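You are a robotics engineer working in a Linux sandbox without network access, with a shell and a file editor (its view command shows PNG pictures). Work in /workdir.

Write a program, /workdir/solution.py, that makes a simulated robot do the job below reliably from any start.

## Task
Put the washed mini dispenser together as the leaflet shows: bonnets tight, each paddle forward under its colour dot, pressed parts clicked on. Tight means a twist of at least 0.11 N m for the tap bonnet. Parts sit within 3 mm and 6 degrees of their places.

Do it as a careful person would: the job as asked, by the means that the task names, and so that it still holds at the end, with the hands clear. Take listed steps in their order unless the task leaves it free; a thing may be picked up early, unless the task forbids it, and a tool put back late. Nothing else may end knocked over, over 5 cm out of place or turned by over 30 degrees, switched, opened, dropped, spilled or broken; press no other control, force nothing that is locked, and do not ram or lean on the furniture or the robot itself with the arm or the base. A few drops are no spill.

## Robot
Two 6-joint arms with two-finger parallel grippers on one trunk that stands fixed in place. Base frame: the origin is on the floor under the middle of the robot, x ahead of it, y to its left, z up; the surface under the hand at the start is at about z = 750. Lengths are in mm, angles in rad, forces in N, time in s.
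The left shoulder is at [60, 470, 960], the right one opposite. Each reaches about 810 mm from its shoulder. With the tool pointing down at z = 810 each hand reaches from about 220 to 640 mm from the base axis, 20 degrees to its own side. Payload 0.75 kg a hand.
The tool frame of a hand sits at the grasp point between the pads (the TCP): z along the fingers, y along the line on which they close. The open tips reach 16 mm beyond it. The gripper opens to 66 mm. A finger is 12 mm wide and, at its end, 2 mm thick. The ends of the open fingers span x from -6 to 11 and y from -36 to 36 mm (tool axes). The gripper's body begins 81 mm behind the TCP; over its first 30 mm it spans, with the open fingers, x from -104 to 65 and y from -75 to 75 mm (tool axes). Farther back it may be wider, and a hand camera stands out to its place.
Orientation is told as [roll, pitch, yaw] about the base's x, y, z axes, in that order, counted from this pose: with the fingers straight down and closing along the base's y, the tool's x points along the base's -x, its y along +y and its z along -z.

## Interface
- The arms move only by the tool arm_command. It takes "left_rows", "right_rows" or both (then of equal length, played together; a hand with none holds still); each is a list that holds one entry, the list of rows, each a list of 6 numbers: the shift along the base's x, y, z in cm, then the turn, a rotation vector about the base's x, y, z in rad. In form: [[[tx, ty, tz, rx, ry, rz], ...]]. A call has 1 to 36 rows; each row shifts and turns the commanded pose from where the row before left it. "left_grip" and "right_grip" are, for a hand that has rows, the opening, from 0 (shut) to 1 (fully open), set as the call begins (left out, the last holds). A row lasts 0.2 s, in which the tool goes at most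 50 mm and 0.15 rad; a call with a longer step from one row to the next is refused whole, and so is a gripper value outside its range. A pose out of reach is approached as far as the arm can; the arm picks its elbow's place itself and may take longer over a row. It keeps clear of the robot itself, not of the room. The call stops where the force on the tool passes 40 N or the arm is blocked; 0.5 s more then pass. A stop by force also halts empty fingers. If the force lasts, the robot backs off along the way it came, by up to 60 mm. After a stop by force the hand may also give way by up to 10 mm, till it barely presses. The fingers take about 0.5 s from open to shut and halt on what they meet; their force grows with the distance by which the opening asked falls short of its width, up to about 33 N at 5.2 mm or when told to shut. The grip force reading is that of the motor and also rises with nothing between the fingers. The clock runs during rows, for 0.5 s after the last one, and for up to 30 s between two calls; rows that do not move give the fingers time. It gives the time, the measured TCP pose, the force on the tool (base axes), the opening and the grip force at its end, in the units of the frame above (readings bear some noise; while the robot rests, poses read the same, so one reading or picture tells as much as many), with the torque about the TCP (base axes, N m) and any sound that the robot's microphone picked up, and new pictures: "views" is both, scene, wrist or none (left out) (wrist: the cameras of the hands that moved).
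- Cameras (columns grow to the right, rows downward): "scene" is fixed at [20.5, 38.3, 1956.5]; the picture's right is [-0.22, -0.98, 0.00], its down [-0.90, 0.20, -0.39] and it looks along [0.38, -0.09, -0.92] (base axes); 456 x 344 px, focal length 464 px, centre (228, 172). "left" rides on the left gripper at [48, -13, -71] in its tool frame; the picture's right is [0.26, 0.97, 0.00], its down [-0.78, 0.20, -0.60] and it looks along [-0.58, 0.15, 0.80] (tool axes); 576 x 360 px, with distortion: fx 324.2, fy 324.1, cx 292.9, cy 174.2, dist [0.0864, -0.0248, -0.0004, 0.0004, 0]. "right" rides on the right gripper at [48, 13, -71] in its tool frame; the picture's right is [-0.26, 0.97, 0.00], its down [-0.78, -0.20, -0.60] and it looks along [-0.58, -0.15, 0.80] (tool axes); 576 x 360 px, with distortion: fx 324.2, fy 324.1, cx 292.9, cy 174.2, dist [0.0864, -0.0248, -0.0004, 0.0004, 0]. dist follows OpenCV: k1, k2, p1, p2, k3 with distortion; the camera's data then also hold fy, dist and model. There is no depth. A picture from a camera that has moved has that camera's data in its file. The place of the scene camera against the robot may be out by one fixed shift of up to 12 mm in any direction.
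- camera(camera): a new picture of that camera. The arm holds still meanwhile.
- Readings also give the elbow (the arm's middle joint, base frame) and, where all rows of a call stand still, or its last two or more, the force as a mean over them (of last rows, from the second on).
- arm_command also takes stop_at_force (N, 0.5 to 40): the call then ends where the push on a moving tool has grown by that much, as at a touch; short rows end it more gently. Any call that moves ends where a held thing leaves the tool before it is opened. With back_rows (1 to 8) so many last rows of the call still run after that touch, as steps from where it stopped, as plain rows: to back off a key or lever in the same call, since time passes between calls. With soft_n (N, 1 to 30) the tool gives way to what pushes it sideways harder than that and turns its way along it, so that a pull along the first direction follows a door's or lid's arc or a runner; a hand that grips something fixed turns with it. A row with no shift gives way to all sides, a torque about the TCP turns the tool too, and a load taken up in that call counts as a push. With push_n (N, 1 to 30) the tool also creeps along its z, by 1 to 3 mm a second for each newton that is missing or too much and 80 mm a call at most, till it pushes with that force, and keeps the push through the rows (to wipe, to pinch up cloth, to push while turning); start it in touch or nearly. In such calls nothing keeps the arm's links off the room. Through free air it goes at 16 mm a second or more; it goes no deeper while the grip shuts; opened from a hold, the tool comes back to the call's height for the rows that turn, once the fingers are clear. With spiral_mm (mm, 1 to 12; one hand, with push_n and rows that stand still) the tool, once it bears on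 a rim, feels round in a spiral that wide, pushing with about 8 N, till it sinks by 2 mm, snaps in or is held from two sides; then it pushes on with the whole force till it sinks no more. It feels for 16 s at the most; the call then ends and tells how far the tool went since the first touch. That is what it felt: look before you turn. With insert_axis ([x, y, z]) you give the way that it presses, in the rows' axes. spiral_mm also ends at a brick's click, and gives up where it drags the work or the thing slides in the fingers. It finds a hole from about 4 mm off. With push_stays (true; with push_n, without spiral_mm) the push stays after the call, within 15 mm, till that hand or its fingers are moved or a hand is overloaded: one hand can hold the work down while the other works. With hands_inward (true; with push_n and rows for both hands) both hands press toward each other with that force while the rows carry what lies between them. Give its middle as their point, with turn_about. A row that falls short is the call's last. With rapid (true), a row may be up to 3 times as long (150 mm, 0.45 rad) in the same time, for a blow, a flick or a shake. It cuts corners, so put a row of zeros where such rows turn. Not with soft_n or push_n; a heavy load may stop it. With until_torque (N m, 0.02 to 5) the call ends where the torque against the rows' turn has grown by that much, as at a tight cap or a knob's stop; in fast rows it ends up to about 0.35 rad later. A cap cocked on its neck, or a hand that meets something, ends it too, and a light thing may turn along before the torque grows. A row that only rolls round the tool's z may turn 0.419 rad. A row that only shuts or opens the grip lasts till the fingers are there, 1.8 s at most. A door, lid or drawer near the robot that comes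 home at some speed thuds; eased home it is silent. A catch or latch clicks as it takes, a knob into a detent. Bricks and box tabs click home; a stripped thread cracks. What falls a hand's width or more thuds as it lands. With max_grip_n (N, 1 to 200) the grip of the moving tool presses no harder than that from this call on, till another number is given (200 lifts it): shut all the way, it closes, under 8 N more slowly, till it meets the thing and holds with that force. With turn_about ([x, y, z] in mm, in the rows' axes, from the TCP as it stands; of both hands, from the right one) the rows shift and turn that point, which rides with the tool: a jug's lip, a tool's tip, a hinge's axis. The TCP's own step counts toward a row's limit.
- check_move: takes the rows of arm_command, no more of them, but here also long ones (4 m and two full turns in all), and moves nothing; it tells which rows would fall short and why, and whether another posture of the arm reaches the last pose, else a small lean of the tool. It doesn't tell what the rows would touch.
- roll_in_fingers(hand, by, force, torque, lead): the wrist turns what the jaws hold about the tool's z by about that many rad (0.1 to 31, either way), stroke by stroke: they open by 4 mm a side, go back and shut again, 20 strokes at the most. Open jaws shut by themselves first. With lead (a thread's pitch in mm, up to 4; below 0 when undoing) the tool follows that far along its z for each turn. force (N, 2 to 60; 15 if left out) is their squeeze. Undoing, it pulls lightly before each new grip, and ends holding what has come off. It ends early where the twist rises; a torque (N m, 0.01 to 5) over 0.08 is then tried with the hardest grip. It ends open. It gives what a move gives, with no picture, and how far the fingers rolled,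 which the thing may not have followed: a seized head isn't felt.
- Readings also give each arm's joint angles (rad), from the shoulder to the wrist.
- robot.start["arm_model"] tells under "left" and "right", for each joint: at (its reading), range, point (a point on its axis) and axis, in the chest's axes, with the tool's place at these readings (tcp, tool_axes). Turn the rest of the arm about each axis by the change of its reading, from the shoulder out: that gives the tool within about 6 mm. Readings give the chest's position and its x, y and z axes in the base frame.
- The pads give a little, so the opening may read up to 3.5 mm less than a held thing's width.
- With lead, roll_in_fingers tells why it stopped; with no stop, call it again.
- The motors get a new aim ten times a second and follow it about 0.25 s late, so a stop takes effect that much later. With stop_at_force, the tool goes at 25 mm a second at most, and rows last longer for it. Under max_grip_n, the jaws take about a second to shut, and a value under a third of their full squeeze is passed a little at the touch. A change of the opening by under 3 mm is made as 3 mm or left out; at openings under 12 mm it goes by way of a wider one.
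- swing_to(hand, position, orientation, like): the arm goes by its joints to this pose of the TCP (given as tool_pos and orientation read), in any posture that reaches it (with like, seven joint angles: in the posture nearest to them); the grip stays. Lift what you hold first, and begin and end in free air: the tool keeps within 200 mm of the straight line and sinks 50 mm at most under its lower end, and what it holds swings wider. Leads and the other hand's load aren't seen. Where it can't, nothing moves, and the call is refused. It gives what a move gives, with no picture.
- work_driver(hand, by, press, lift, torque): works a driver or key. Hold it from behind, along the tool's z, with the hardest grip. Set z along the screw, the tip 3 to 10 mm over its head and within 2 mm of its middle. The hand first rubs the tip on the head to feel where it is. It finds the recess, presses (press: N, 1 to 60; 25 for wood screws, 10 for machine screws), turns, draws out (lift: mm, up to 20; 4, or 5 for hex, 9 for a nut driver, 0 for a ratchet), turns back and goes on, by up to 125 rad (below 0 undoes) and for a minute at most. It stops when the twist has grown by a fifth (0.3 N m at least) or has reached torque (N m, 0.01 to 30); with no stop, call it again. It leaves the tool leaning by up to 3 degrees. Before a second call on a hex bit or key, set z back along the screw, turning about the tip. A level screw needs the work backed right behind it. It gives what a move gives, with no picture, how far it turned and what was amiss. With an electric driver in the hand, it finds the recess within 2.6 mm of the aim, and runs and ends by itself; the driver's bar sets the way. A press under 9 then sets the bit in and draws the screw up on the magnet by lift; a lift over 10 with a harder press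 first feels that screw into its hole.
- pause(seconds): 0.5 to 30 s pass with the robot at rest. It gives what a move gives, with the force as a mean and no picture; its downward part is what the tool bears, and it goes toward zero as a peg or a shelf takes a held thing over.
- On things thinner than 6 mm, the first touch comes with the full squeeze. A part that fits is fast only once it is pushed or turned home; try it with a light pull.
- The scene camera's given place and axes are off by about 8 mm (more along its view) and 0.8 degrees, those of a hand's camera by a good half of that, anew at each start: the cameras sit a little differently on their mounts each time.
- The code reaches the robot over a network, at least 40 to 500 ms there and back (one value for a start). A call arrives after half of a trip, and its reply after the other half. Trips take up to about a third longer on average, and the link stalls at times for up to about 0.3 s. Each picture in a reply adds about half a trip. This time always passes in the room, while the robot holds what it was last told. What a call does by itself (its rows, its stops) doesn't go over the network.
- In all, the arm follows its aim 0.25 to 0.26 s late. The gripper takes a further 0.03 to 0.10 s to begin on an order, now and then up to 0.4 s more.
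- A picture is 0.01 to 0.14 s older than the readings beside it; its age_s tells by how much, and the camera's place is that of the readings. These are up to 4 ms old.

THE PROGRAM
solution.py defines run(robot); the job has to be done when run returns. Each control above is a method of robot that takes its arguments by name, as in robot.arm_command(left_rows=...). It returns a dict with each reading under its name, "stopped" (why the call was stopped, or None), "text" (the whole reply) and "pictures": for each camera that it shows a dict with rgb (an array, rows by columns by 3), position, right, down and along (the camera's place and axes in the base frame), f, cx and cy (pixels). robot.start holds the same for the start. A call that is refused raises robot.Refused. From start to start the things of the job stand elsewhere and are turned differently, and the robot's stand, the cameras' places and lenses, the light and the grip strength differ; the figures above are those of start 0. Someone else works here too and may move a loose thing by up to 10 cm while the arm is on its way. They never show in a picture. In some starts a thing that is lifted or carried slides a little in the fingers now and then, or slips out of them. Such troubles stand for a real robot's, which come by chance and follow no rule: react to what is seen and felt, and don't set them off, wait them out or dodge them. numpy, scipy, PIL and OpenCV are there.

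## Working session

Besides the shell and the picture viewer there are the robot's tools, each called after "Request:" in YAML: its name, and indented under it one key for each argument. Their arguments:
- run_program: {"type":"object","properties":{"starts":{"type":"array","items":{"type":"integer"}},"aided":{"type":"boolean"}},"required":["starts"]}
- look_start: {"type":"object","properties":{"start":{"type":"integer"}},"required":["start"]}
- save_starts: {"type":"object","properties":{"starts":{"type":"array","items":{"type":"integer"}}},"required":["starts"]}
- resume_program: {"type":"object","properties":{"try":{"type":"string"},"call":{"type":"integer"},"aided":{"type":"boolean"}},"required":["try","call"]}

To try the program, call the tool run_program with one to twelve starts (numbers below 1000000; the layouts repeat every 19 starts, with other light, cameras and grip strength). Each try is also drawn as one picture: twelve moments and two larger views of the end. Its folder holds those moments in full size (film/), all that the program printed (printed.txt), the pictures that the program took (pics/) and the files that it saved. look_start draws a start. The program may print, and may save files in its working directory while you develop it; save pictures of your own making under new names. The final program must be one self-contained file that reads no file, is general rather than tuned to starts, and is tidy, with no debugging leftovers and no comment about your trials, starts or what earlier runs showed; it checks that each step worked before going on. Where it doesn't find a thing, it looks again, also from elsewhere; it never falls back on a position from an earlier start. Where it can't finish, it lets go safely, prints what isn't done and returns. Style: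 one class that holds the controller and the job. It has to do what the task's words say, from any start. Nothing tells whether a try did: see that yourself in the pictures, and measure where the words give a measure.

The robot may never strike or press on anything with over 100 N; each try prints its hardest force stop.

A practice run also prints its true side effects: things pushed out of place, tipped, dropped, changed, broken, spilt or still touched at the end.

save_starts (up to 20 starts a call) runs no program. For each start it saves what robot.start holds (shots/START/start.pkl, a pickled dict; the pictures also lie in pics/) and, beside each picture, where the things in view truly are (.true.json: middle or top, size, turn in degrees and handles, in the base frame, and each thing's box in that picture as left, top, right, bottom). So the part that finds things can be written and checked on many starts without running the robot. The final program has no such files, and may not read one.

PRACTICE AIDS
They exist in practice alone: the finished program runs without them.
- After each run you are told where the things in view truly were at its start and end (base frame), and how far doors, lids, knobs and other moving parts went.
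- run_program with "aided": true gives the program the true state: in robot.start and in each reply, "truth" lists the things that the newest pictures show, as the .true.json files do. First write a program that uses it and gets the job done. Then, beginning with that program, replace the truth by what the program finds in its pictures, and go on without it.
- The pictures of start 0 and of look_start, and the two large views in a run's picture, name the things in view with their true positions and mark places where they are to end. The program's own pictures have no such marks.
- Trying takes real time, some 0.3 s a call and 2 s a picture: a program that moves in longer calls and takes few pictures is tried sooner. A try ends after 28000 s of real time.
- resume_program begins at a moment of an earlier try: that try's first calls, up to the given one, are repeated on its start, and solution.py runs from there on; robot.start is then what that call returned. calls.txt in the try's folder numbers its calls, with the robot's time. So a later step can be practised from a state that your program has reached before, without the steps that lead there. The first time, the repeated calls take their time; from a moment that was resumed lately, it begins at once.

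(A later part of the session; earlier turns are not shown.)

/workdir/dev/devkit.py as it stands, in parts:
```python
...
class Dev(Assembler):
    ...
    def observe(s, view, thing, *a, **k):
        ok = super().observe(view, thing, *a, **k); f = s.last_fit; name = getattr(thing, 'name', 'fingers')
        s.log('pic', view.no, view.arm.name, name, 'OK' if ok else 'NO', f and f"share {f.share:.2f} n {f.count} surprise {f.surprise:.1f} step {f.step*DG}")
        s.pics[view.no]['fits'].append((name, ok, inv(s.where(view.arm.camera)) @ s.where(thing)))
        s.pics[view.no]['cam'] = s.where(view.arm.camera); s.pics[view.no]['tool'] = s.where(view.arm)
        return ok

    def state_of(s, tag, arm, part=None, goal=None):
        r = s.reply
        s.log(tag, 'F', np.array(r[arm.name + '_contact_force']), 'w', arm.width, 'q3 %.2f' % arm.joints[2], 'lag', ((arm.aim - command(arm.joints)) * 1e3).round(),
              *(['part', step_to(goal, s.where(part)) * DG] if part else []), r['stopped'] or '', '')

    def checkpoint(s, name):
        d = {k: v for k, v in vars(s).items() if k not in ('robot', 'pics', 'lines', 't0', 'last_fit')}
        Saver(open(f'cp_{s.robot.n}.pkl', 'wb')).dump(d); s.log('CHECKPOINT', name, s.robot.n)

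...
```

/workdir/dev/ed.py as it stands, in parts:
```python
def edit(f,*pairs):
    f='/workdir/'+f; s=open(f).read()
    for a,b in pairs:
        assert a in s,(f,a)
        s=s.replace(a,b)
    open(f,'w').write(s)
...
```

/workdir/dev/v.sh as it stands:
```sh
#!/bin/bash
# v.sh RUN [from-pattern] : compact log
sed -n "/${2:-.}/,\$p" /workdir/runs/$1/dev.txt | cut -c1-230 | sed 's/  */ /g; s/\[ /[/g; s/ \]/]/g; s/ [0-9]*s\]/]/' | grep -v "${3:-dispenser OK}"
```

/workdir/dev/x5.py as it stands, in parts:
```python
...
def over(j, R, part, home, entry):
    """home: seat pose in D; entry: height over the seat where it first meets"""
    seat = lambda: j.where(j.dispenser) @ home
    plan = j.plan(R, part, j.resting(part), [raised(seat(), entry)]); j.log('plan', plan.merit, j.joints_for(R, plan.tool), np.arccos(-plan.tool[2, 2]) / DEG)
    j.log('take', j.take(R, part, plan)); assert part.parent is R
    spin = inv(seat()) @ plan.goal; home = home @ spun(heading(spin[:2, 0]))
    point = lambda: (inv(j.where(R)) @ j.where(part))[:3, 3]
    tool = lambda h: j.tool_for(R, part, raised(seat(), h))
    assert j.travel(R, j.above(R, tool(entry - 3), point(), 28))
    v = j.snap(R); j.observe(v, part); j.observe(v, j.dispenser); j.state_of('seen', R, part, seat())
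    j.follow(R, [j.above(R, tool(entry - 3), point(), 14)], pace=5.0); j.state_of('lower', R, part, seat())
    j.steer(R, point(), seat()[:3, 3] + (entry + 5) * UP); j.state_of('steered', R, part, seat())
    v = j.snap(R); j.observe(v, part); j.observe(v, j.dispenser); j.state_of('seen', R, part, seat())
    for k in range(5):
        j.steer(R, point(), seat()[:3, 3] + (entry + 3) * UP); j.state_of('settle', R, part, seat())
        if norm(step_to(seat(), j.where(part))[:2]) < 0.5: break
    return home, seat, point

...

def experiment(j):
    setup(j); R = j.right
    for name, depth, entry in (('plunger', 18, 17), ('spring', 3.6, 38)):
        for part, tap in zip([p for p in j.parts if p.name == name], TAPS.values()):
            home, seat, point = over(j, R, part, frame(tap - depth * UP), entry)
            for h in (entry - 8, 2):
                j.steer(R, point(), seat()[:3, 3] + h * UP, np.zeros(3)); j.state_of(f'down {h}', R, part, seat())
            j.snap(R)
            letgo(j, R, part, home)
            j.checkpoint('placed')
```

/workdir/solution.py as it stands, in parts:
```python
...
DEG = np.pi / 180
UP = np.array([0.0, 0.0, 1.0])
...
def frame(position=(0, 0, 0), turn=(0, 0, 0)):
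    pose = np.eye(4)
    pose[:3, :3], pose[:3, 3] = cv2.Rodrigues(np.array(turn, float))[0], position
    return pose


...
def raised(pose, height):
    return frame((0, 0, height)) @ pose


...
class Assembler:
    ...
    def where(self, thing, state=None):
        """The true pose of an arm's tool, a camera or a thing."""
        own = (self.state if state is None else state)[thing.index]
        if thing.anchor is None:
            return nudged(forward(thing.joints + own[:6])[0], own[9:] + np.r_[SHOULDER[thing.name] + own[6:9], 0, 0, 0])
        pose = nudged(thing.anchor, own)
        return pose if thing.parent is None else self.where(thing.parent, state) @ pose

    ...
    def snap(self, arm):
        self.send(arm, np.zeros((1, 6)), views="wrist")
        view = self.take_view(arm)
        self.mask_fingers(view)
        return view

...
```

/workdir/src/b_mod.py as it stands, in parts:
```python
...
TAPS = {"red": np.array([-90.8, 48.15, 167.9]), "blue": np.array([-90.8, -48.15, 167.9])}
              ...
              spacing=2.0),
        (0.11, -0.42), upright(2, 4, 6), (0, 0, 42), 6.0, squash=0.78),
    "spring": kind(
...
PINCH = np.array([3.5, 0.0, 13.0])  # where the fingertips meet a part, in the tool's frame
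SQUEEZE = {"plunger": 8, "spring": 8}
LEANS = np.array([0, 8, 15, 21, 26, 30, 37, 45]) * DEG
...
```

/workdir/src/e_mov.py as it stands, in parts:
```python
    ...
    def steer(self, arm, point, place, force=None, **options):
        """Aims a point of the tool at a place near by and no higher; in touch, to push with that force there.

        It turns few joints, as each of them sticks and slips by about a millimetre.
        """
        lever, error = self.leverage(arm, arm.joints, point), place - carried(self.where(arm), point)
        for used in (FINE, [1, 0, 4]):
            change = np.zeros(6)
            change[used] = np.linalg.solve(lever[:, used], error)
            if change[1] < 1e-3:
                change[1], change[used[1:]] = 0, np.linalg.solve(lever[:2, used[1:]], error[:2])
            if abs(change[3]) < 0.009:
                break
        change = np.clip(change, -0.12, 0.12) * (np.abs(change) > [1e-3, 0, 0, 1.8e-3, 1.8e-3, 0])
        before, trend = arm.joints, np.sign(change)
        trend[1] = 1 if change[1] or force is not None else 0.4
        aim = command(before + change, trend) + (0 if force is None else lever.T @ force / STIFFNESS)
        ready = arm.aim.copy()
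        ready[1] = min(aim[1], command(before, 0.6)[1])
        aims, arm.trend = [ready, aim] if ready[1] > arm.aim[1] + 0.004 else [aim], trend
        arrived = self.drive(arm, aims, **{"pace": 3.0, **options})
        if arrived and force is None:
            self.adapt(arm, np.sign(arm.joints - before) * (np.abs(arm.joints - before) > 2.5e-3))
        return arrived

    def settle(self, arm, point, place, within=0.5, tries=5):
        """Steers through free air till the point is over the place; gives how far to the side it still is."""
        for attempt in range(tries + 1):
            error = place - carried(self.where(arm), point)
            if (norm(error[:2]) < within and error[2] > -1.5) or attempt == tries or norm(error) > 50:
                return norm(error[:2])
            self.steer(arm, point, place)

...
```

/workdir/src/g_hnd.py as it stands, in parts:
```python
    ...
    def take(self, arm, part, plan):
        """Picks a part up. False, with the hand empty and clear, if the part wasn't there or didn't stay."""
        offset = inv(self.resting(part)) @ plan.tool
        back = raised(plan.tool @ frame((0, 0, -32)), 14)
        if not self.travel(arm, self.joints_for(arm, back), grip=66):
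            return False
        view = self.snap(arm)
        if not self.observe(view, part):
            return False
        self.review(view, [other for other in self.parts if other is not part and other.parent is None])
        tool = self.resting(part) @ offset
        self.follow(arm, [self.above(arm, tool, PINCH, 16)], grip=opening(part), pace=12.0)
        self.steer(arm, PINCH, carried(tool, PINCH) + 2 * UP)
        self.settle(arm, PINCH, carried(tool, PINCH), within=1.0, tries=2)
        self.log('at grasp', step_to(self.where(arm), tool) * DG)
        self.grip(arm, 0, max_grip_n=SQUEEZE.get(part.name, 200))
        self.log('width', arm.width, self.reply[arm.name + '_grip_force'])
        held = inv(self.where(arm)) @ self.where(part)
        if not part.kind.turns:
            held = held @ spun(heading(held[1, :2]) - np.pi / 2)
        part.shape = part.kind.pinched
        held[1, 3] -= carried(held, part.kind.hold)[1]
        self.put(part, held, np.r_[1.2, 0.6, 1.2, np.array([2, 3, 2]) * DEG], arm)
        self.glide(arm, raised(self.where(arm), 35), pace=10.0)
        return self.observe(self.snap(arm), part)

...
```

View /workdir/tmp/a.png

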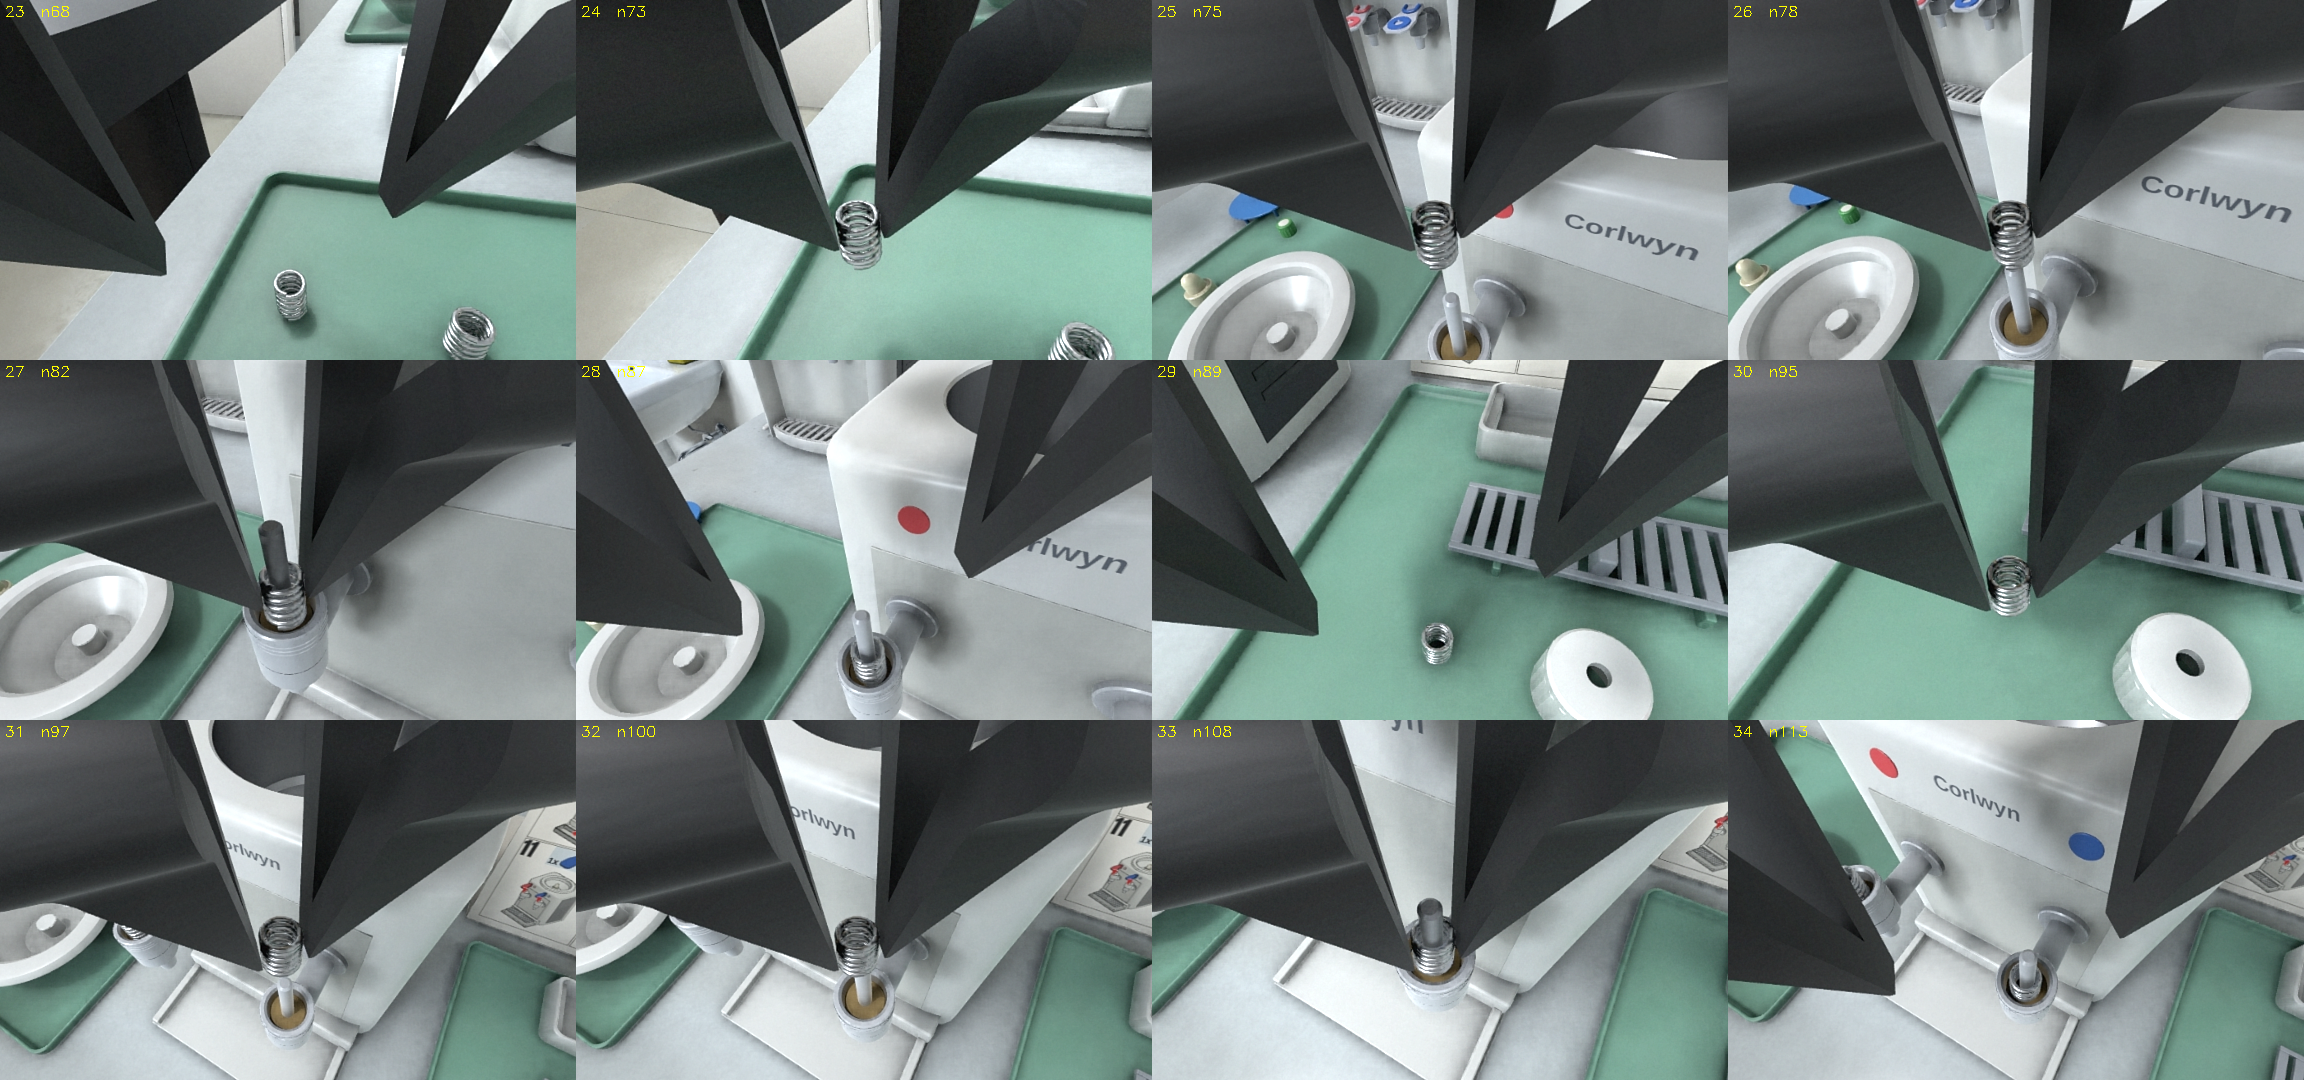

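```bash
cd /workdir; python3 - <<'E'
exec(open('dev/ed.py').read())
edit('src/e_mov.py',
("        change = np.clip(change, -0.12, 0.12) * (np.abs(change) > [1e-3, 0, 0, 1.8e-3, 1.8e-3, 0])\n",
 "        change = np.clip(change, -0.12, 0.12) * (np.abs(change) > [1e-3, 0, 0, 2.6e-3, 2.6e-3, 0])\n"),
("        trend[1] = 1 if change[1] or force is not None else 0.4\n",
 "        trend[1] = 1 if change[1] or force is not None else 0.4\n        change[3:5] = trend[3:5] * np.maximum(np.abs(change[3:5]) - 1.7e-3, 2.6e-3)\n"),
("def settle(self, arm, point, place, within=0.5,","def settle(self, arm, point, place, within=0.65,"))
edit('src/b_mod.py',("squash=0.78","squash=0.7"),('{"plunger": 8, "spring": 8}','{"spring": 8}'))
edit('src/g_hnd.py',("np.r_[1.2, 0.6, 1.2, np.array([2, 3, 2]) * DEG]","np.r_[1.0, 0.5, 0.7, np.array([2, 3, 2]) * DEG]"))
edit('dev/devkit.py',("    def checkpoint(","""    def true(s, name, near=None):
        L = [t for t in s.reply.get('truth') or [] if name in t['name']]
        if near is not None: L = sorted(L, key=lambda t: norm(t['centre'] - near))[:1]
        return ' '.join(f"<{t['centre']} yaw {t['yaw']} tilt {t['tilt']} z {t['foot_top_z']}>" for t in L)

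    def checkpoint("""),
("r['stopped'] or '', ","'Tz', r[arm.name + '_torque'][2], s.true(part.name, s.where(part)[:3, 3]) if part else '', "))
s=open('dev/x5.py').read().split('def experiment')[0].replace("[raised(seat(), entry)]","[seat()]").replace("< 0.5: break","< 0.65: break")
open('dev/xc.py','w').write(s)
E
cat > dev/mk.sh <<'E'
#!/bin/bash
cd /workdir; cat src/[a-y]_*.py dev/devkit.py dev/xc.py dev/$1.py > solution.py; python3 -c "import solution"
E
cat > dev/x6.py <<'E'
RESUME='015_start0/cp_113'
def experiment(j):
    R = j.right
    part, tap = [p for p in j.parts if p.name == 'bonnet'][0], TAPS['blue']
    SQUEEZE['bonnet'] = 12
    home, seat, point = over(j, R, part, frame(tap - 12 * UP), 24)
    j.checkpoint('over')
    for h, f in ((17, 0), (12, 0), (8, 2), (6, 4), (4, 6)):
        j.steer(R, point(), seat()[:3, 3] + h * UP, -f * UP); j.state_of(f'down {h}', R, part, seat())
    v = j.snap(R); j.observe(v, part)
    j.checkpoint('on')
E
dev/mk.sh x6
```

```text
(no output)
```

Request:
resume_program:
  try: "015_start0"
  call: 113
  aided: true

```text
start 0: the program ran to its end; ended at 280 s after 21 calls; force stops 0; side effects: mini bonnet1 is still touched; picture: runs/016_start0/film.png
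truly, at the start (base frame, mm): mini dispenser middle [501.0, -90.0, 870.0], turned -90.0 degrees; bottle collar middle [400.0, 160.0, 778.0], turned -90.0 degrees; tap plunger middle [343.0, -273.0, 780.0], turned -90.0 degrees; tap spring middle [343.0, -323.0, 763.0], turned -90.0 degrees; tap plunger middle [405.0, -273.0, 780.0], turned -90.0 degrees; tap spring middle [405.0, -323.0, 763.0], turned -90.0 degrees; drip pan middle [563.0, -385.0, 766.0], turned -90.0 degrees; drip grille middle [477.0, -385.0, 769.0], turned -90.0 degrees; tank baffle middle [534.0, 372.0, 770.0], turned 73.0 degrees; bottle spike middle [395.0, 295.0, 773.0], turned -90.0 degrees; air filter middle [505.0, 285.0, 764.0], turned -90.0 degrees; tap bonnet middle [343.0, -379.0, 767.0], turned -90.0 degrees; red paddle middle [375.0, -437.0, 764.0], turned -90.0 degrees; tap bonnet middle [405.0, -379.0, 767.0], turned -90.0 degrees; blue paddle middle [375.0, -497.0, 764.0], turned -90.0 degrees; parts tray middle [455.0, 205.0, 756.0], turned -90.0 degrees
truly, at the end (base frame, mm): mini dispenser middle [500.0, -90.0, 870.0], turned -90.0 degrees; bottle collar middle [400.0, 160.0, 778.0], turned -90.0 degrees; tap plunger middle [409.0, -139.0, 926.0], turned -80.0 degrees; tap spring middle [409.0, -44.0, 923.0], turned -172.0 degrees; tap plunger middle [409.0, -43.0, 926.0], turned -139.0 degrees; drip pan middle [563.0, -385.0, 766.0], turned -90.0 degrees; drip grille middle [477.0, -385.0, 769.0], turned -90.0 degrees; tank baffle middle [534.0, 372.0, 770.0], turned 73.0 degrees; bottle spike middle [395.0, 295.0, 773.0], turned -90.0 degrees; air filter middle [505.0, 285.0, 764.0], turned -90.0 degrees; tap bonnet middle [343.0, -379.0, 767.0], turned -90.0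 degrees; red paddle middle [375.0, -437.0, 764.0], turned -90.0 degrees; tap bonnet middle [410.0, -139.0, 929.0], turned -90.0 degrees; parts tray middle [455.0, -385.0, 756.0], turned -90.0 degrees; parts tray middle [455.0, 205.0, 756.0], turned -90.0 degrees; leaflet middle [735.0, -439.0, 883.0], turned -88.0 degrees
calls 134 pics 5 real 48
```

```bash
cd /workdir && ls src dev runs | head -100 && wc -l src/*.py && dev/v.sh 016_start0
```

```text
dev:
ba.py
ba0.pkl
ba11.pkl
c1.py
cal0.pkl
crop.py
devkit.py
ed.py
edge.py
fing.py
g5.pkl
geo.py
k1.py
k2.py
k3.py
k4.py
k5.py
k6.py
k7.py
k8.py
k9.py
lag.py
lib0.py
load.py
m1.py
m2.py
m3.py
m4.py
m5.py
mk.sh
s1.py
s2.py
s3.py
s5.pkl
sfit.py
sheet.py
t1.py
t10.py
t11.py
t2.py
t3.py
t4.py
t5.py
t6.py
t7.py
t8.py
t9.py
tr.py
v.sh
v4.pkl
x1.py
x2.py
x3.py
x4.py
x5.py
x6.py
xc.py

runs:
002_start1
003_start0
004_start0
005_start0
005_start11
006_start6
007_start6
008_start0
009_start0
010_start0
011_start0
012_start0
013_start0
013_start3
014_start0
014_start3
015_start0
015_start3
016_start0

src:
a_geo.py
b_mod.py
c_vis.py
d_est.py
e_mov.py
f_fnd.py
g_hnd.py
  171 src/a_geo.py
  146 src/b_mod.py
  146 src/c_vis.py
  153 src/d_est.py
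  215 src/e_mov.py
  131 src/f_fnd.py
   67 src/g_hnd.py
 1029 total
[113] plan 7.306555698213997 [0.23 0.39 2.04 0.05 0.73 -0.01] 0.0
[115] pic 0 right bonnet OK share 0.96 n 156 surprise 1.7 step [0.97 -0.11 -0.35 -0. 0.06 0.07]
[115] pic 0 right pan OK share 0.80 n 357 surprise 0.3 step [-0.04 -0.07 -0.03 0.05 -0.06 0.01]
[115] pic 0 right grille OK share 0.99 n 226 surprise 2.4 step [0.02 -0.18 -0.16 -0.42 -0. -0.04]
[119] at grasp [0.15 0.39 2.33 0.43 0.17 -0.28]
[120] width 31.4 10.1
[122] pic 1 right bonnet OK share 0.91 n 167 surprise 0.4 step [-0.08 -0.13 -0.29 -0.02 0.2 -0.29]
[122] take True
[124] pic 2 right bonnet OK share 0.83 n 167 surprise 0.9 step [-0.01 -0.06 0.09 0.06 -0.08 0.08]
[124] seen F [-8.5 -7.9 -2.9] w 31.4 q3 1.24 lag [1. 22. -12. -1. 1. -4.] part [-1.74 0.8 47.49 2.12 -2.2 -0.4] Tz -0.01 <[408.0, -139.0, 967.0] yaw -92.0 tilt 3 z [953.0, 981.0]> 
[125] lower F [-6.8 -5.1 -1.2] w 31.4 q3 1.23 lag [-5. 20. -4. -0. 2. -4.] part [-0.25 0.8 36.14 0.99 -1.27 -0.06] Tz 0.01 <[410.0, -139.0, 956.0] yaw -91.0 tilt 1 z [943.0, 970.0]> 
[126] steered F [-3.2 -3.1 -0.2] w 31.4 q3 1.23 lag [0. 19. -1. -0. 2. -2.] part [0.61 0. 28.01 0.2 -0.8 -0.12] Tz 0.01 <[411.0, -139.0, 947.0] yaw -91.0 tilt 0 z [934.0, 960.0]> 
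[127] pic 3 right bonnet OK share 0.86 n 167 surprise 0.6 step [0.01 -0.02 0.06 0.01 -0.04 0.07]
[127] seen F [-2. -4.2 0.6] w 31.4 q3 1.23 lag [-2. 17. -1. -0. 2. -2.] part [0.32 0.44 27.22 0.33 -0.69 -0.23] Tz 0.0 <[410.0, -139.0, 947.0] yaw -91.0 tilt 0 z [934.0, 960.0]> 
[128] settle F [-3.6 -4.3 -3.1] w 31.4 q3 1.23 lag [0. 8. 0. -0. -2. -2.] part [-0.08 0.14 27.25 0.23 -0.6 -0.31] Tz 0.01 <[410.0, -139.0, 947.0] yaw -91.0 tilt 0 z [934.0, 960.0]> 
[128] CHECKPOINT over 128
[129] down 17 F [-0.6 -0.5 1.7] w 31.4 q3 1.24 lag [0. 23. -2. 0. 3. 0.] part [-0.4 -0.11 17.5 -0.48 0.17 -0.27] Tz 0.01 <[410.0, -138.0, 937.0] yaw -91.0 tilt 1 z [924.0, 950.0]> 
[130] down 12 F [-6.5 -7.5 -0.7] w 31.7 q3 1.24 lag [0. 16. -0. 0. -2. 0.] part [-0.19 0.11 9.77 -0.96 0.69 -0.24] Tz -0.01 <[410.0, -139.0, 929.0] yaw -91.0 tilt 0 z [916.0, 942.0]> 
[131] down 8 F [-3. -3.5 7.3] w 31.7 q3 1.24 lag [0. 28. 2. 0. -0. 0.] part [-0.19 0.11 9.77 -0.96 0.69 -0.24] Tz 0.01 <[410.0, -139.0, 929.0] yaw -91.0 tilt 0 z [916.0, 942.0]> 
[132] down 6 F [-7.5 -6.6 6.9] w 31.7 q3 1.24 lag [0. 36. 4. 0. -2. 0.] part [-0.59 -0.22 9.32 -1.08 0.82 -0.23] Tz -0.03 <[410.0, -139.0, 929.0] yaw -91.0 tilt 0 z [916.0, 942.0]> 
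[133] down 4 F [-1.3 -1.7 11.8] w 31.7 q3 1.24 lag [2. 35. 6. 0. -3. 0.] part [0.42 -0.61 4.94 -1.29 1.04 -0.32] Tz 0.04 <[410.0, -139.0, 929.0] yaw -90.0 tilt 0 z [916.0, 942.0]> 
[134] pic 4 right bonnet NO share 0.36 n 168 surprise 0.2 step [0. -0. -0.01 0.01 -0.05 0.06]
[134] CHECKPOINT on 134
```

```bash
cd /workdir && cat src/a_geo.py src/b_mod.py
```

```text
"""Puts the washed mini dispenser together as its leaflet shows.

Lengths are in mm, angles in rad, forces in N. A pose is a 4 x 4 matrix; a step between two poses is a shift
and a rotation vector. The hand cameras match the outlines of simple models of all things. One Kalman filter
holds where the things are, how they sit in the fingers, and how far the arms and cameras are from their readings.
"""
from itertools import product
from types import SimpleNamespace as Record

import cv2
import numpy as np
from numpy.linalg import inv, norm
from scipy.spatial import cKDTree
from scipy.spatial.transform import Rotation

DEG = np.pi / 180
UP = np.array([0.0, 0.0, 1.0])
TABLE = 750.0
TRAY_FLOOR = 754.0


# ---------------------------------------------------------------- poses and kinematics

SHOULDER = {"left": np.array([60.0, 470.0, 960.0]), "right": np.array([60.0, -470.0, 960.0])}
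UPPER_ARM, ELBOW_SET, FOREARM, HAND = np.hypot(60, 300), np.arctan2(60, 300), 300.0, 200.0
JOINT_LOW = np.array([-2.9, -1.7, 0.42, -2.9, 0.3, -2.95])
JOINT_HIGH = np.array([2.9, 1.17, 2.9, 2.9, 2.15, 2.95])
SLIP = np.array([2.5, 3.5, 5, 3, 3.5, 3.5]) * 1e-3  # how unevenly each joint follows its command
AIM_DOUBT = np.array([2, 2, 2, 0.006, 0.006, 0.004])
FINE = [1, 3, 4]  # the joints that do fine work
STIFFNESS = np.array([145, 235, 300, 80, 150, 60]) * 1e3  # N mm for each rad


def frame(position=(0, 0, 0), turn=(0, 0, 0)):
    pose = np.eye(4)
    pose[:3, :3], pose[:3, 3] = cv2.Rodrigues(np.array(turn, float))[0], position
    return pose


def spun(angle):
    return frame(turn=(0, 0, angle))


def raised(pose, height):
    return frame((0, 0, height)) @ pose


def nudged(pose, step):
    """The pose shifted, and turned about its own origin."""
    result = frame(pose[:3, 3] + step[:3], step[3:])
    result[:3, :3] = result[:3, :3] @ pose[:3, :3]
    return result


def step_to(start, end):
    return np.r_[end[:3, 3] - start[:3, 3], Rotation.from_matrix(end[:3, :3] @ start[:3, :3].T).as_rotvec()]


def carried(pose, points):
    return np.asarray(points, float) @ pose[..., :3, :3].swapaxes(-1, -2) + (
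        pose[:3, 3] if pose.ndim == 2 else pose[:, None, :3, 3])


def unit(vectors):
    return vectors / (norm(vectors, axis=-1, keepdims=True) + 1e-12)


def heading(vector):
    return np.arctan2(vector[1], vector[0])


def slopes(function, at, step=1e-5):
    """Jacobian by differences."""
    value = function(at)
    return np.stack([(function(at + change) - value) / step for change in np.eye(len(at)) * step], -1)


def forward(joints):
    """Tool poses and elbows, from the shoulder, for one row of joint angles or many."""
    q = np.atleast_2d(joints)
    elbow = Rotation.from_euler("ZY", np.c_[q[:, 0], q[:, 1] + ELBOW_SET]).apply(UPPER_ARM * UP)
    forearm = Rotation.from_euler("ZY", np.c_[q[:, 0], q[:, 1] + q[:, 2]])
    tool = np.tile(np.eye(4), (len(q), 1, 1))
    tool[:, :3, :3] = (forearm * Rotation.from_euler("ZYZ", q[:, 3:])).as_matrix()
    tool[:, :3, 3] = elbow + forearm.apply(FOREARM * UP) + HAND * tool[:, :3, 2]
    return (tool, elbow) if np.ndim(joints) == 2 else (tool[0], elbow[0])


def inverse(tools):
    """Joint angles, elbow up, for one tool pose or many; a stretched arm where they are out of reach."""
    tool = np.reshape(tools, (-1, 4, 4))
    x, y, z = (tool[:, :3, 3] - HAND * tool[:, :3, 2]).T
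    bend = np.arccos(np.clip((x * x + y * y + z * z - UPPER_ARM ** 2 - FOREARM ** 2) / (2 * UPPER_ARM * FOREARM), -1, 1))
    lean = np.arctan2(np.hypot(x, y), z) - np.arctan2(FOREARM * np.sin(bend), UPPER_ARM + FOREARM * np.cos(bend))
    forearm = Rotation.from_euler("ZY", np.c_[np.arctan2(y, x), lean + bend]).as_matrix()
    w = forearm.swapaxes(1, 2) @ tool[:, :3, :3]
    q = np.c_[np.arctan2(y, x), lean - ELBOW_SET, bend + ELBOW_SET, np.arctan2(w[:, 1, 2], w[:, 0, 2]),
              np.arccos(np.clip(w[:, 2, 2], -1, 1)), np.arctan2(w[:, 2, 1], -w[:, 2, 0])]
    return q if np.ndim(tools) == 3 else q[0]


def command(joints, trend=0.0):
    """The command that brings the joints to these angles against their weight and, turning that way, their friction."""
    fore = FOREARM * np.sin(joints[1] + joints[2])
    reach = UPPER_ARM * np.sin(joints[1] + ELBOW_SET) + fore
    sag = [0, 0.057 * reach - 3, 0.02 * fore, 0, 10 * np.sin(joints[1] + joints[2] + joints[4]), 0]
    return joints + (trend * np.array([2.6, 4.4 + 0.033 * reach, 7.8, 2.2, 3.5, 2.2]) - sag) / 1000


def tool_axes(azimuth, lean):
    """Fingers down, but leaning so that they point a little toward the azimuth; the camera trails behind."""
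    return spun(azimuth) @ frame(turn=(0, np.pi - lean, 0))


# ---------------------------------------------------------------- models

def ring(radius, z, long=0.0, wide=0.0, sides=32):
    """A level circle, or a rectangle with round corners whose straight parts span +-long and +-wide."""
    angle = (np.arange(sides) + 0.5) * 2 * np.pi / sides
    c, s = np.cos(angle), np.sin(angle)
    radius = max(radius, 0.02) * (1 + (np.pi / sides) ** 2 / 3)
    return np.c_[radius * c + long * np.sign(c), radius * s + wide * np.sign(s), np.full(sides, float(z))]


def loft(rings, pose=np.eye(4), marks=None, contour=True):
    """The skin over a run of rings: from the bottom outward, up the outside, and in again at the top.

    marks numbers the rings that show as edges (by default, those where the skin bends sharply); contour tells
    whether the solid's outline shows, too.
    """
    here = carried(pose, rings)
    along = np.roll(here, -1, 1)
    normal = unit(np.cross(along[1:] - here[:-1], here[1:] - along[:-1]))
    faces = np.concatenate([np.stack([here[:-1], along[:-1], along[1:]], 2),
                            np.stack([here[:-1], along[1:], here[1:]], 2)]).reshape(-1, 3, 3)
    rounds = np.stack([here[1:-1], along[1:-1], normal[1:], normal[:-1]], 2)
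    seams = np.stack([here[:-1], here[1:], np.roll(normal, 1, 1), normal], 2)
    edges = np.concatenate([rounds, seams]).reshape(-1, 4, 3)
    sharp = (edges[:, 2] * edges[:, 3]).sum(1) < 0.8
    if marks is not None:
        sharp = np.isin(np.arange(len(edges)) // here.shape[1] + 1, marks)
    keep = (sharp | contour) & (norm(edges[:, 1] - edges[:, 0], axis=1) > 0.05)
    area = norm(np.cross(faces[:, 1] - faces[:, 0], faces[:, 2] - faces[:, 0]), axis=1)
    return Record(faces=faces[area > 0.1], edges=edges[keep], sharp=sharp[keep])


def lathe(profile, at=(0, 0, 0), turn=(0, 0, 0), sides=32, **shown):
    """A solid of revolution, or a rounded box, from the arguments of its rings."""
    return loft([ring(*row, sides=sides) for row in profile], frame(at, turn), **shown)


def block(low, high, **shown):
    (x, y, z), middle = np.subtract(high, low) / 2, np.add(high, low) / 2
    return lathe([(0, -z), (0, -z, x, y), (0, z, x, y), (0, z)], middle, sides=4, **shown)


def surface(faces, spacing):
    """Points all over these triangles, about this far apart."""
    area = norm(np.cross(faces[:, 1] - faces[:, 0], faces[:, 2] - faces[:, 0]), axis=1) / 2
    random, count = np.random.default_rng(0), int(8 * area.sum() / spacing ** 2)
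    points = np.einsum("ni,nij->nj", random.dirichlet([1, 1, 1], count),
                       faces[random.choice(len(faces), count, p=area / area.sum())])
    points = np.vstack([faces.reshape(-1, 3), points])
    return points[np.unique(np.round(points / spacing), axis=0, return_index=True)[1]]


def model(*solids, spacing=3.0):
    shape = Record(**{key: np.concatenate([vars(solid)[key] for solid in solids]) for key in vars(solids[0])})
    shape.points = surface(shape.faces, spacing)
    shape.low, shape.high = shape.points.min(0), shape.points.max(0)
    return shape


def finger(width, side, grown=0.0):
    """One finger in the tool's frame, with the jaws this far apart."""
    tip = np.array([[-1, 0, 15.7], [8.8, 0, 15.7], [8.8, 2.1, 15.7], [-1, 2.1, 15.7]])
    root = np.array([[-29, 7.6, -62], [20, 7.6, -62], [24.5, 35.5, -62], [-29, 35.5, -62]])
    back = root - [0, 0, 19]
    rings = np.array([np.tile(back.mean(0), (4, 1)), back, root, tip, np.tile(tip.mean(0), (4, 1))])
    rings = (rings + grown * np.array([[-1, -1, 1], [1, -1, 1], [1, 1, 1], [-1, 1, 1]]) + [0, width / 2, 0]) * [1, side, 1]
    return loft(rings[:, ::side])


def finger_edges(width):
    """The edges of the fingers that stand out against the room, as a model."""
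    lines = np.array([[[-1.5, 0.14, 14.3], [-17, 4.36, -28.6]], [[0.5, 0, 15.7], [7.3, 0, 15.7]],
                      [[9.1, 2.7, 14.3], [14.9, 15.1, -14.6]]]) + [0, width / 2, 0]
    lines = np.concatenate([lines, lines * [1, -1, 1]])
    edges = np.concatenate([lines, np.tile([0.0, 0.0, -1.0], (6, 2, 1))], 1)
    return Record(faces=np.zeros((0, 3, 3)), edges=edges, sharp=np.ones(6, bool))


FACING = (0, -np.pi / 2, 0)  # turns a solid's axis toward the front of the dispenser
TANK = np.array([39.5, 0.0, 229.0])
PEG = np.array([39.5, 0.0, 164.5])
BOSS = np.array([99.0, -75.7, 238.8])
TAPS = {"red": np.array([-90.8, 48.15, 167.9]), "blue": np.array([-90.8, -48.15, 167.9])}
DOTS = {colour: np.array([-45.0, tap[1], 206.2]) for colour, tap in TAPS.items()}
UNSEEN = {"marks": (), "contour": False}


def line(start, end, normal):
    """A lone edge that shows from one side."""
    return Record(faces=np.zeros((0, 3, 3)), edges=np.array([[start, end, normal, normal]], float), sharp=np.ones(1, bool))


def dispenser_model():
    """Its origin is on the table under its middle; x runs from its front to its back."""
    solids = [
        lathe([(0, 0), (24, 0, 60, 76), (24, 223, 60, 76), (17, 229, 61, 76), (61.8, 229), (61.8, 160), (54, 152),
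               (6.2, 152), (6.2, PEG[2]), (0, PEG[2])], TANK * [1, 1, 0], sides=64, marks=(4,), contour=False),
        lathe([(0, -9), (4.4, -9), (4.4, 0), (0, 0)], BOSS, **UNSEEN),
        block((-125.5, -83, 0), (-44, 83, 5), **UNSEEN), block((-60, -86, 0), (-44, 86, 30), **UNSEEN)]
    for tap, dot in zip(TAPS.values(), DOTS.values()):
        side = np.sign(tap[1])
        solids += [
            lathe([(0, -52), (4.5, -52), (6, -39), (13.1, -35), (13.1, 0), (9.6, 0), (9.6, -18), (0, -18)], tap,
                  marks=(5,), contour=False),
            lathe([(0, 0), (15, 0), (15, 3), (9, 3), (9, 36), (0, 36)], (-44, tap[1], 142), FACING, **UNSEEN),
            lathe([(0, -0.3), (6.95, -0.3), (6.95, 0), (0, 0)], dot, FACING, marks=(2,), contour=False),
            block((-123, side * 79.7 - 3, 0), (-60, side * 79.7 + 3, 16), **UNSEEN)]
    return model(*solids, spacing=4.0)


def surroundings_model():
    """Room to keep out of, behind the trays, in the dispenser's frame."""
    leaning = [[(135, y, 0), (290, y, 0), (290, y, 280), (275, y, 280)] for y in (-120, -620)]
    return model(loft(np.array(leaning), **UNSEEN), block((235, -120, 0), (245, 620, 450), **UNSEEN), spacing=12.0)


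def paddle_model():
    """The hub stands on the origin and the blade slopes down along -x."""
    half = np.array([(-8.5, 6.75), (-25.1, 13.4), (-42.3, 13.2), (-46.2, 10.5), (-48, 6.3)])
    rim = np.r_[half, half[::-1] * [1, -1]]
    top = np.c_[rim, 20.5 + 0.308 * rim[:, 0]]
    low = top - 2.5 * UP
    blade = loft(np.array([np.tile(low.mean(0), (10, 1)), low, top, np.tile(top.mean(0), (10, 1))]), marks=())
    return model(lathe([(0, 0.2), (8.9, 0.2), (8.9, 17.7), (6.7, 19.9), (0, 19.9)], marks=()), blade, spacing=2.0)


def kind(shape, tint, probes, hold, width, turns=0, floor=0.0, squash=1.0):
    """A kind of part.

    tint is its colour, as the logs of red and blue over green; probes are points where that shows. hold is the
    point that the fingertips pinch, and width how thick the part is there. turns tells how many times it looks the
    same in a full turn (0 for round ones), floor how high it lies over a tray, and squash how a grip flattens it.
    """
    edges = shape.edges * ([[1, squash, 1]] * 2 + [[squash, 1, squash]] * 2)
    pinched = Record(**{**vars(shape), "faces": shape.faces * [1, squash, 1], "edges": edges})
    return Record(shape=shape, pinched=pinched, tint=np.array(tint), probes=np.array(probes, float), hold=np.array(hold, float),
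                  width=width, turns=turns, floor=floor)


def upright(*heights):
    return [(0, 0, z) for z in heights]


KINDS = {
    "baffle": kind(
        model(lathe([(0, 14), (47.6, 14), (47.6, 16.4), (9, 16.4), (9, 30.6), (8, 31.6), (0, 31.6)], sides=48, marks=(3, 5)),
              lathe([(0, 0), (43, 0), (43, 14), (0, 14)], **UNSEEN)),
        (-0.5, 0.42), ring(36, 16, sides=8), (0, 0, 25.5), 18.0),
    "collar": kind(
        model(lathe([(0, 0.5), (32.5, 0.5), (58, 30), (58, 39.6), (77.8, 39.6), (77.8, 41.9), (74.6, 47.1), (59.8, 47.9),
                     (56.2, 44.3), (55.3, 31), (30.9, 4.2), (9.8, 4.2), (9.8, 21.2), (0, 21.2)], sides=48, marks=(7, 9, 10, 12))),
        (0, 0), np.r_[ring(67, 47, sides=8), upright(21)], (0, 0, 14), 19.6),
    "spike": kind(
        model(lathe([(0, 0.5), (13.5, 0.5), (13.5, 15.9), (12.2, 16.9), (8.55, 16.9), (8.55, 27), (7.45, 33), (4.8, 37.5),
                     (2.5, 39), (0, 39)], marks=(2,)), spacing=2.0),
        (0.04, -0.15), upright(8, 15, 22, 30), (0, 0, 23), 17.1),
    "filter": kind(
        model(lathe([(0, 0.2), (10, 0.2), (10, 18.5), (8.5, 19.6), (6.55, 19.9), (0, 19.9)], marks=(4,)), spacing=2.0),
        (-0.52, -0.46), ring(8, 3, sides=6), (0, 0, 14), 20.0),
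    "pan": kind(
        model(lathe([(0, 1), (6, 1, 21.4, 67.6), (7.5, 3, 21.4, 67.6), (7.5, 23.6, 21.4, 67.6), (4.75, 23.6, 21.4, 67.6),
                     (4.75, 4, 21.4, 67.6), (0, 4)], sides=16, marks=(4,)),
              *[line((-23, side * 65.5, 18.5), (23, side * 65.5, 18.5), (0, -side, 0.1)) for side in (1, -1)]),
        (0, 0), ring(0, 15, 14, 58, sides=4).tolist() + upright(15), (27.5, 0, 15), 2.8, turns=2),
    "grille": kind(
        model(block((-24.3, -70.2, 0.5), (24.3, 70.2, 3.8), marks=()), block((-20.4, -3.7, 3.8), (20.4, 3.7, 13.5), marks=(2,))),
        (-0.03, 0.05), ring(0, 3, 22, 50, sides=4).tolist() + upright(10), (0, 0, 9.5), 7.4, turns=2, floor=8.0),
    "plunger": kind(
        model(lathe([(0, 1), (8.1, 1), (8.9, 2), (8.9, 13.5), (8.1, 14.3), (3, 14.3), (3, 51.3), (2.3, 52), (0, 52)], marks=(5,)),
              spacing=2.0),
        (0.11, -0.42), upright(2, 4, 6), (0, 0, 42), 6.0, squash=0.7),
    "spring": kind(
        model(lathe([(4.8, 1), (4.8, 0), (6.2, 0), (6.2, 17), (4.8, 17), (4.8, 1)], marks=()), spacing=2.0),
        (-0.07, -0.02), upright(6, 9, 12, 15), (0, 0, 13), 13.0),
    "bonnet": kind(
        model(lathe([(0, 0.4), (16.5, 0.4), (16.5, 24.7), (15.3, 26), (3.8, 26), (3.8, 10), (0, 10)], marks=(2, 4)), spacing=2.0),
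        (0, 0), np.r_[ring(10, 26, sides=4), upright(5)], (0, 0, 17), 33.0),
    "red paddle": kind(paddle_model(), (0.8, 0.09), [(0, 0, 15), (-20, 0, 13), (-40, 7, 7), (-40, -7, 7)], (0, 0, 13.5), 17.8, 1),
    "blue paddle": kind(paddle_model(), (-0.36, 0.52), [(0, 0, 15), (-20, 0, 13), (-40, 7, 7), (-40, -7, 7)], (0, 0, 13.5), 17.8, 1),
}


PINCH = np.array([3.5, 0.0, 13.0])  # where the fingertips meet a part, in the tool's frame
SQUEEZE = {"spring": 8}
LEANS = np.array([0, 8, 15, 21, 26, 30, 37, 45]) * DEG


def opening(part):
    """How wide the fingers go down round a part."""
    return max(part.kind.width + 15, 24)


def hand_points(width, camera):
    """Points on the fingers and on the rest of the hand, in the tool's frame, and the gap that each has to keep."""
    fingers = FINGER_POINTS + [0, width / 2, 0]
    points = np.vstack([fingers, fingers * [1, -1, 1], PALM_POINTS, carried(camera, CAMERA_POINTS)])
    return points, np.interp(points[:, 2], [-80, -10], [4.0, 1.5])


FINGER_POINTS = np.vstack([surface(finger(0, 1).faces, 7.0), [p for p in surface(finger(0, 1).faces, 3.0) if p[2] > -8]])
PALM_POINTS = model(block((-20, -75, -108), (28, 75, -81)), block((-104, -25, -140), (-20, 25, -84)),
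                    block((-35, -28, -215), (25, 28, -108)), spacing=10.0).points
CAMERA_POINTS = model(block((-8, -8, -17), (8, 8, 0)), spacing=6.0).points
```

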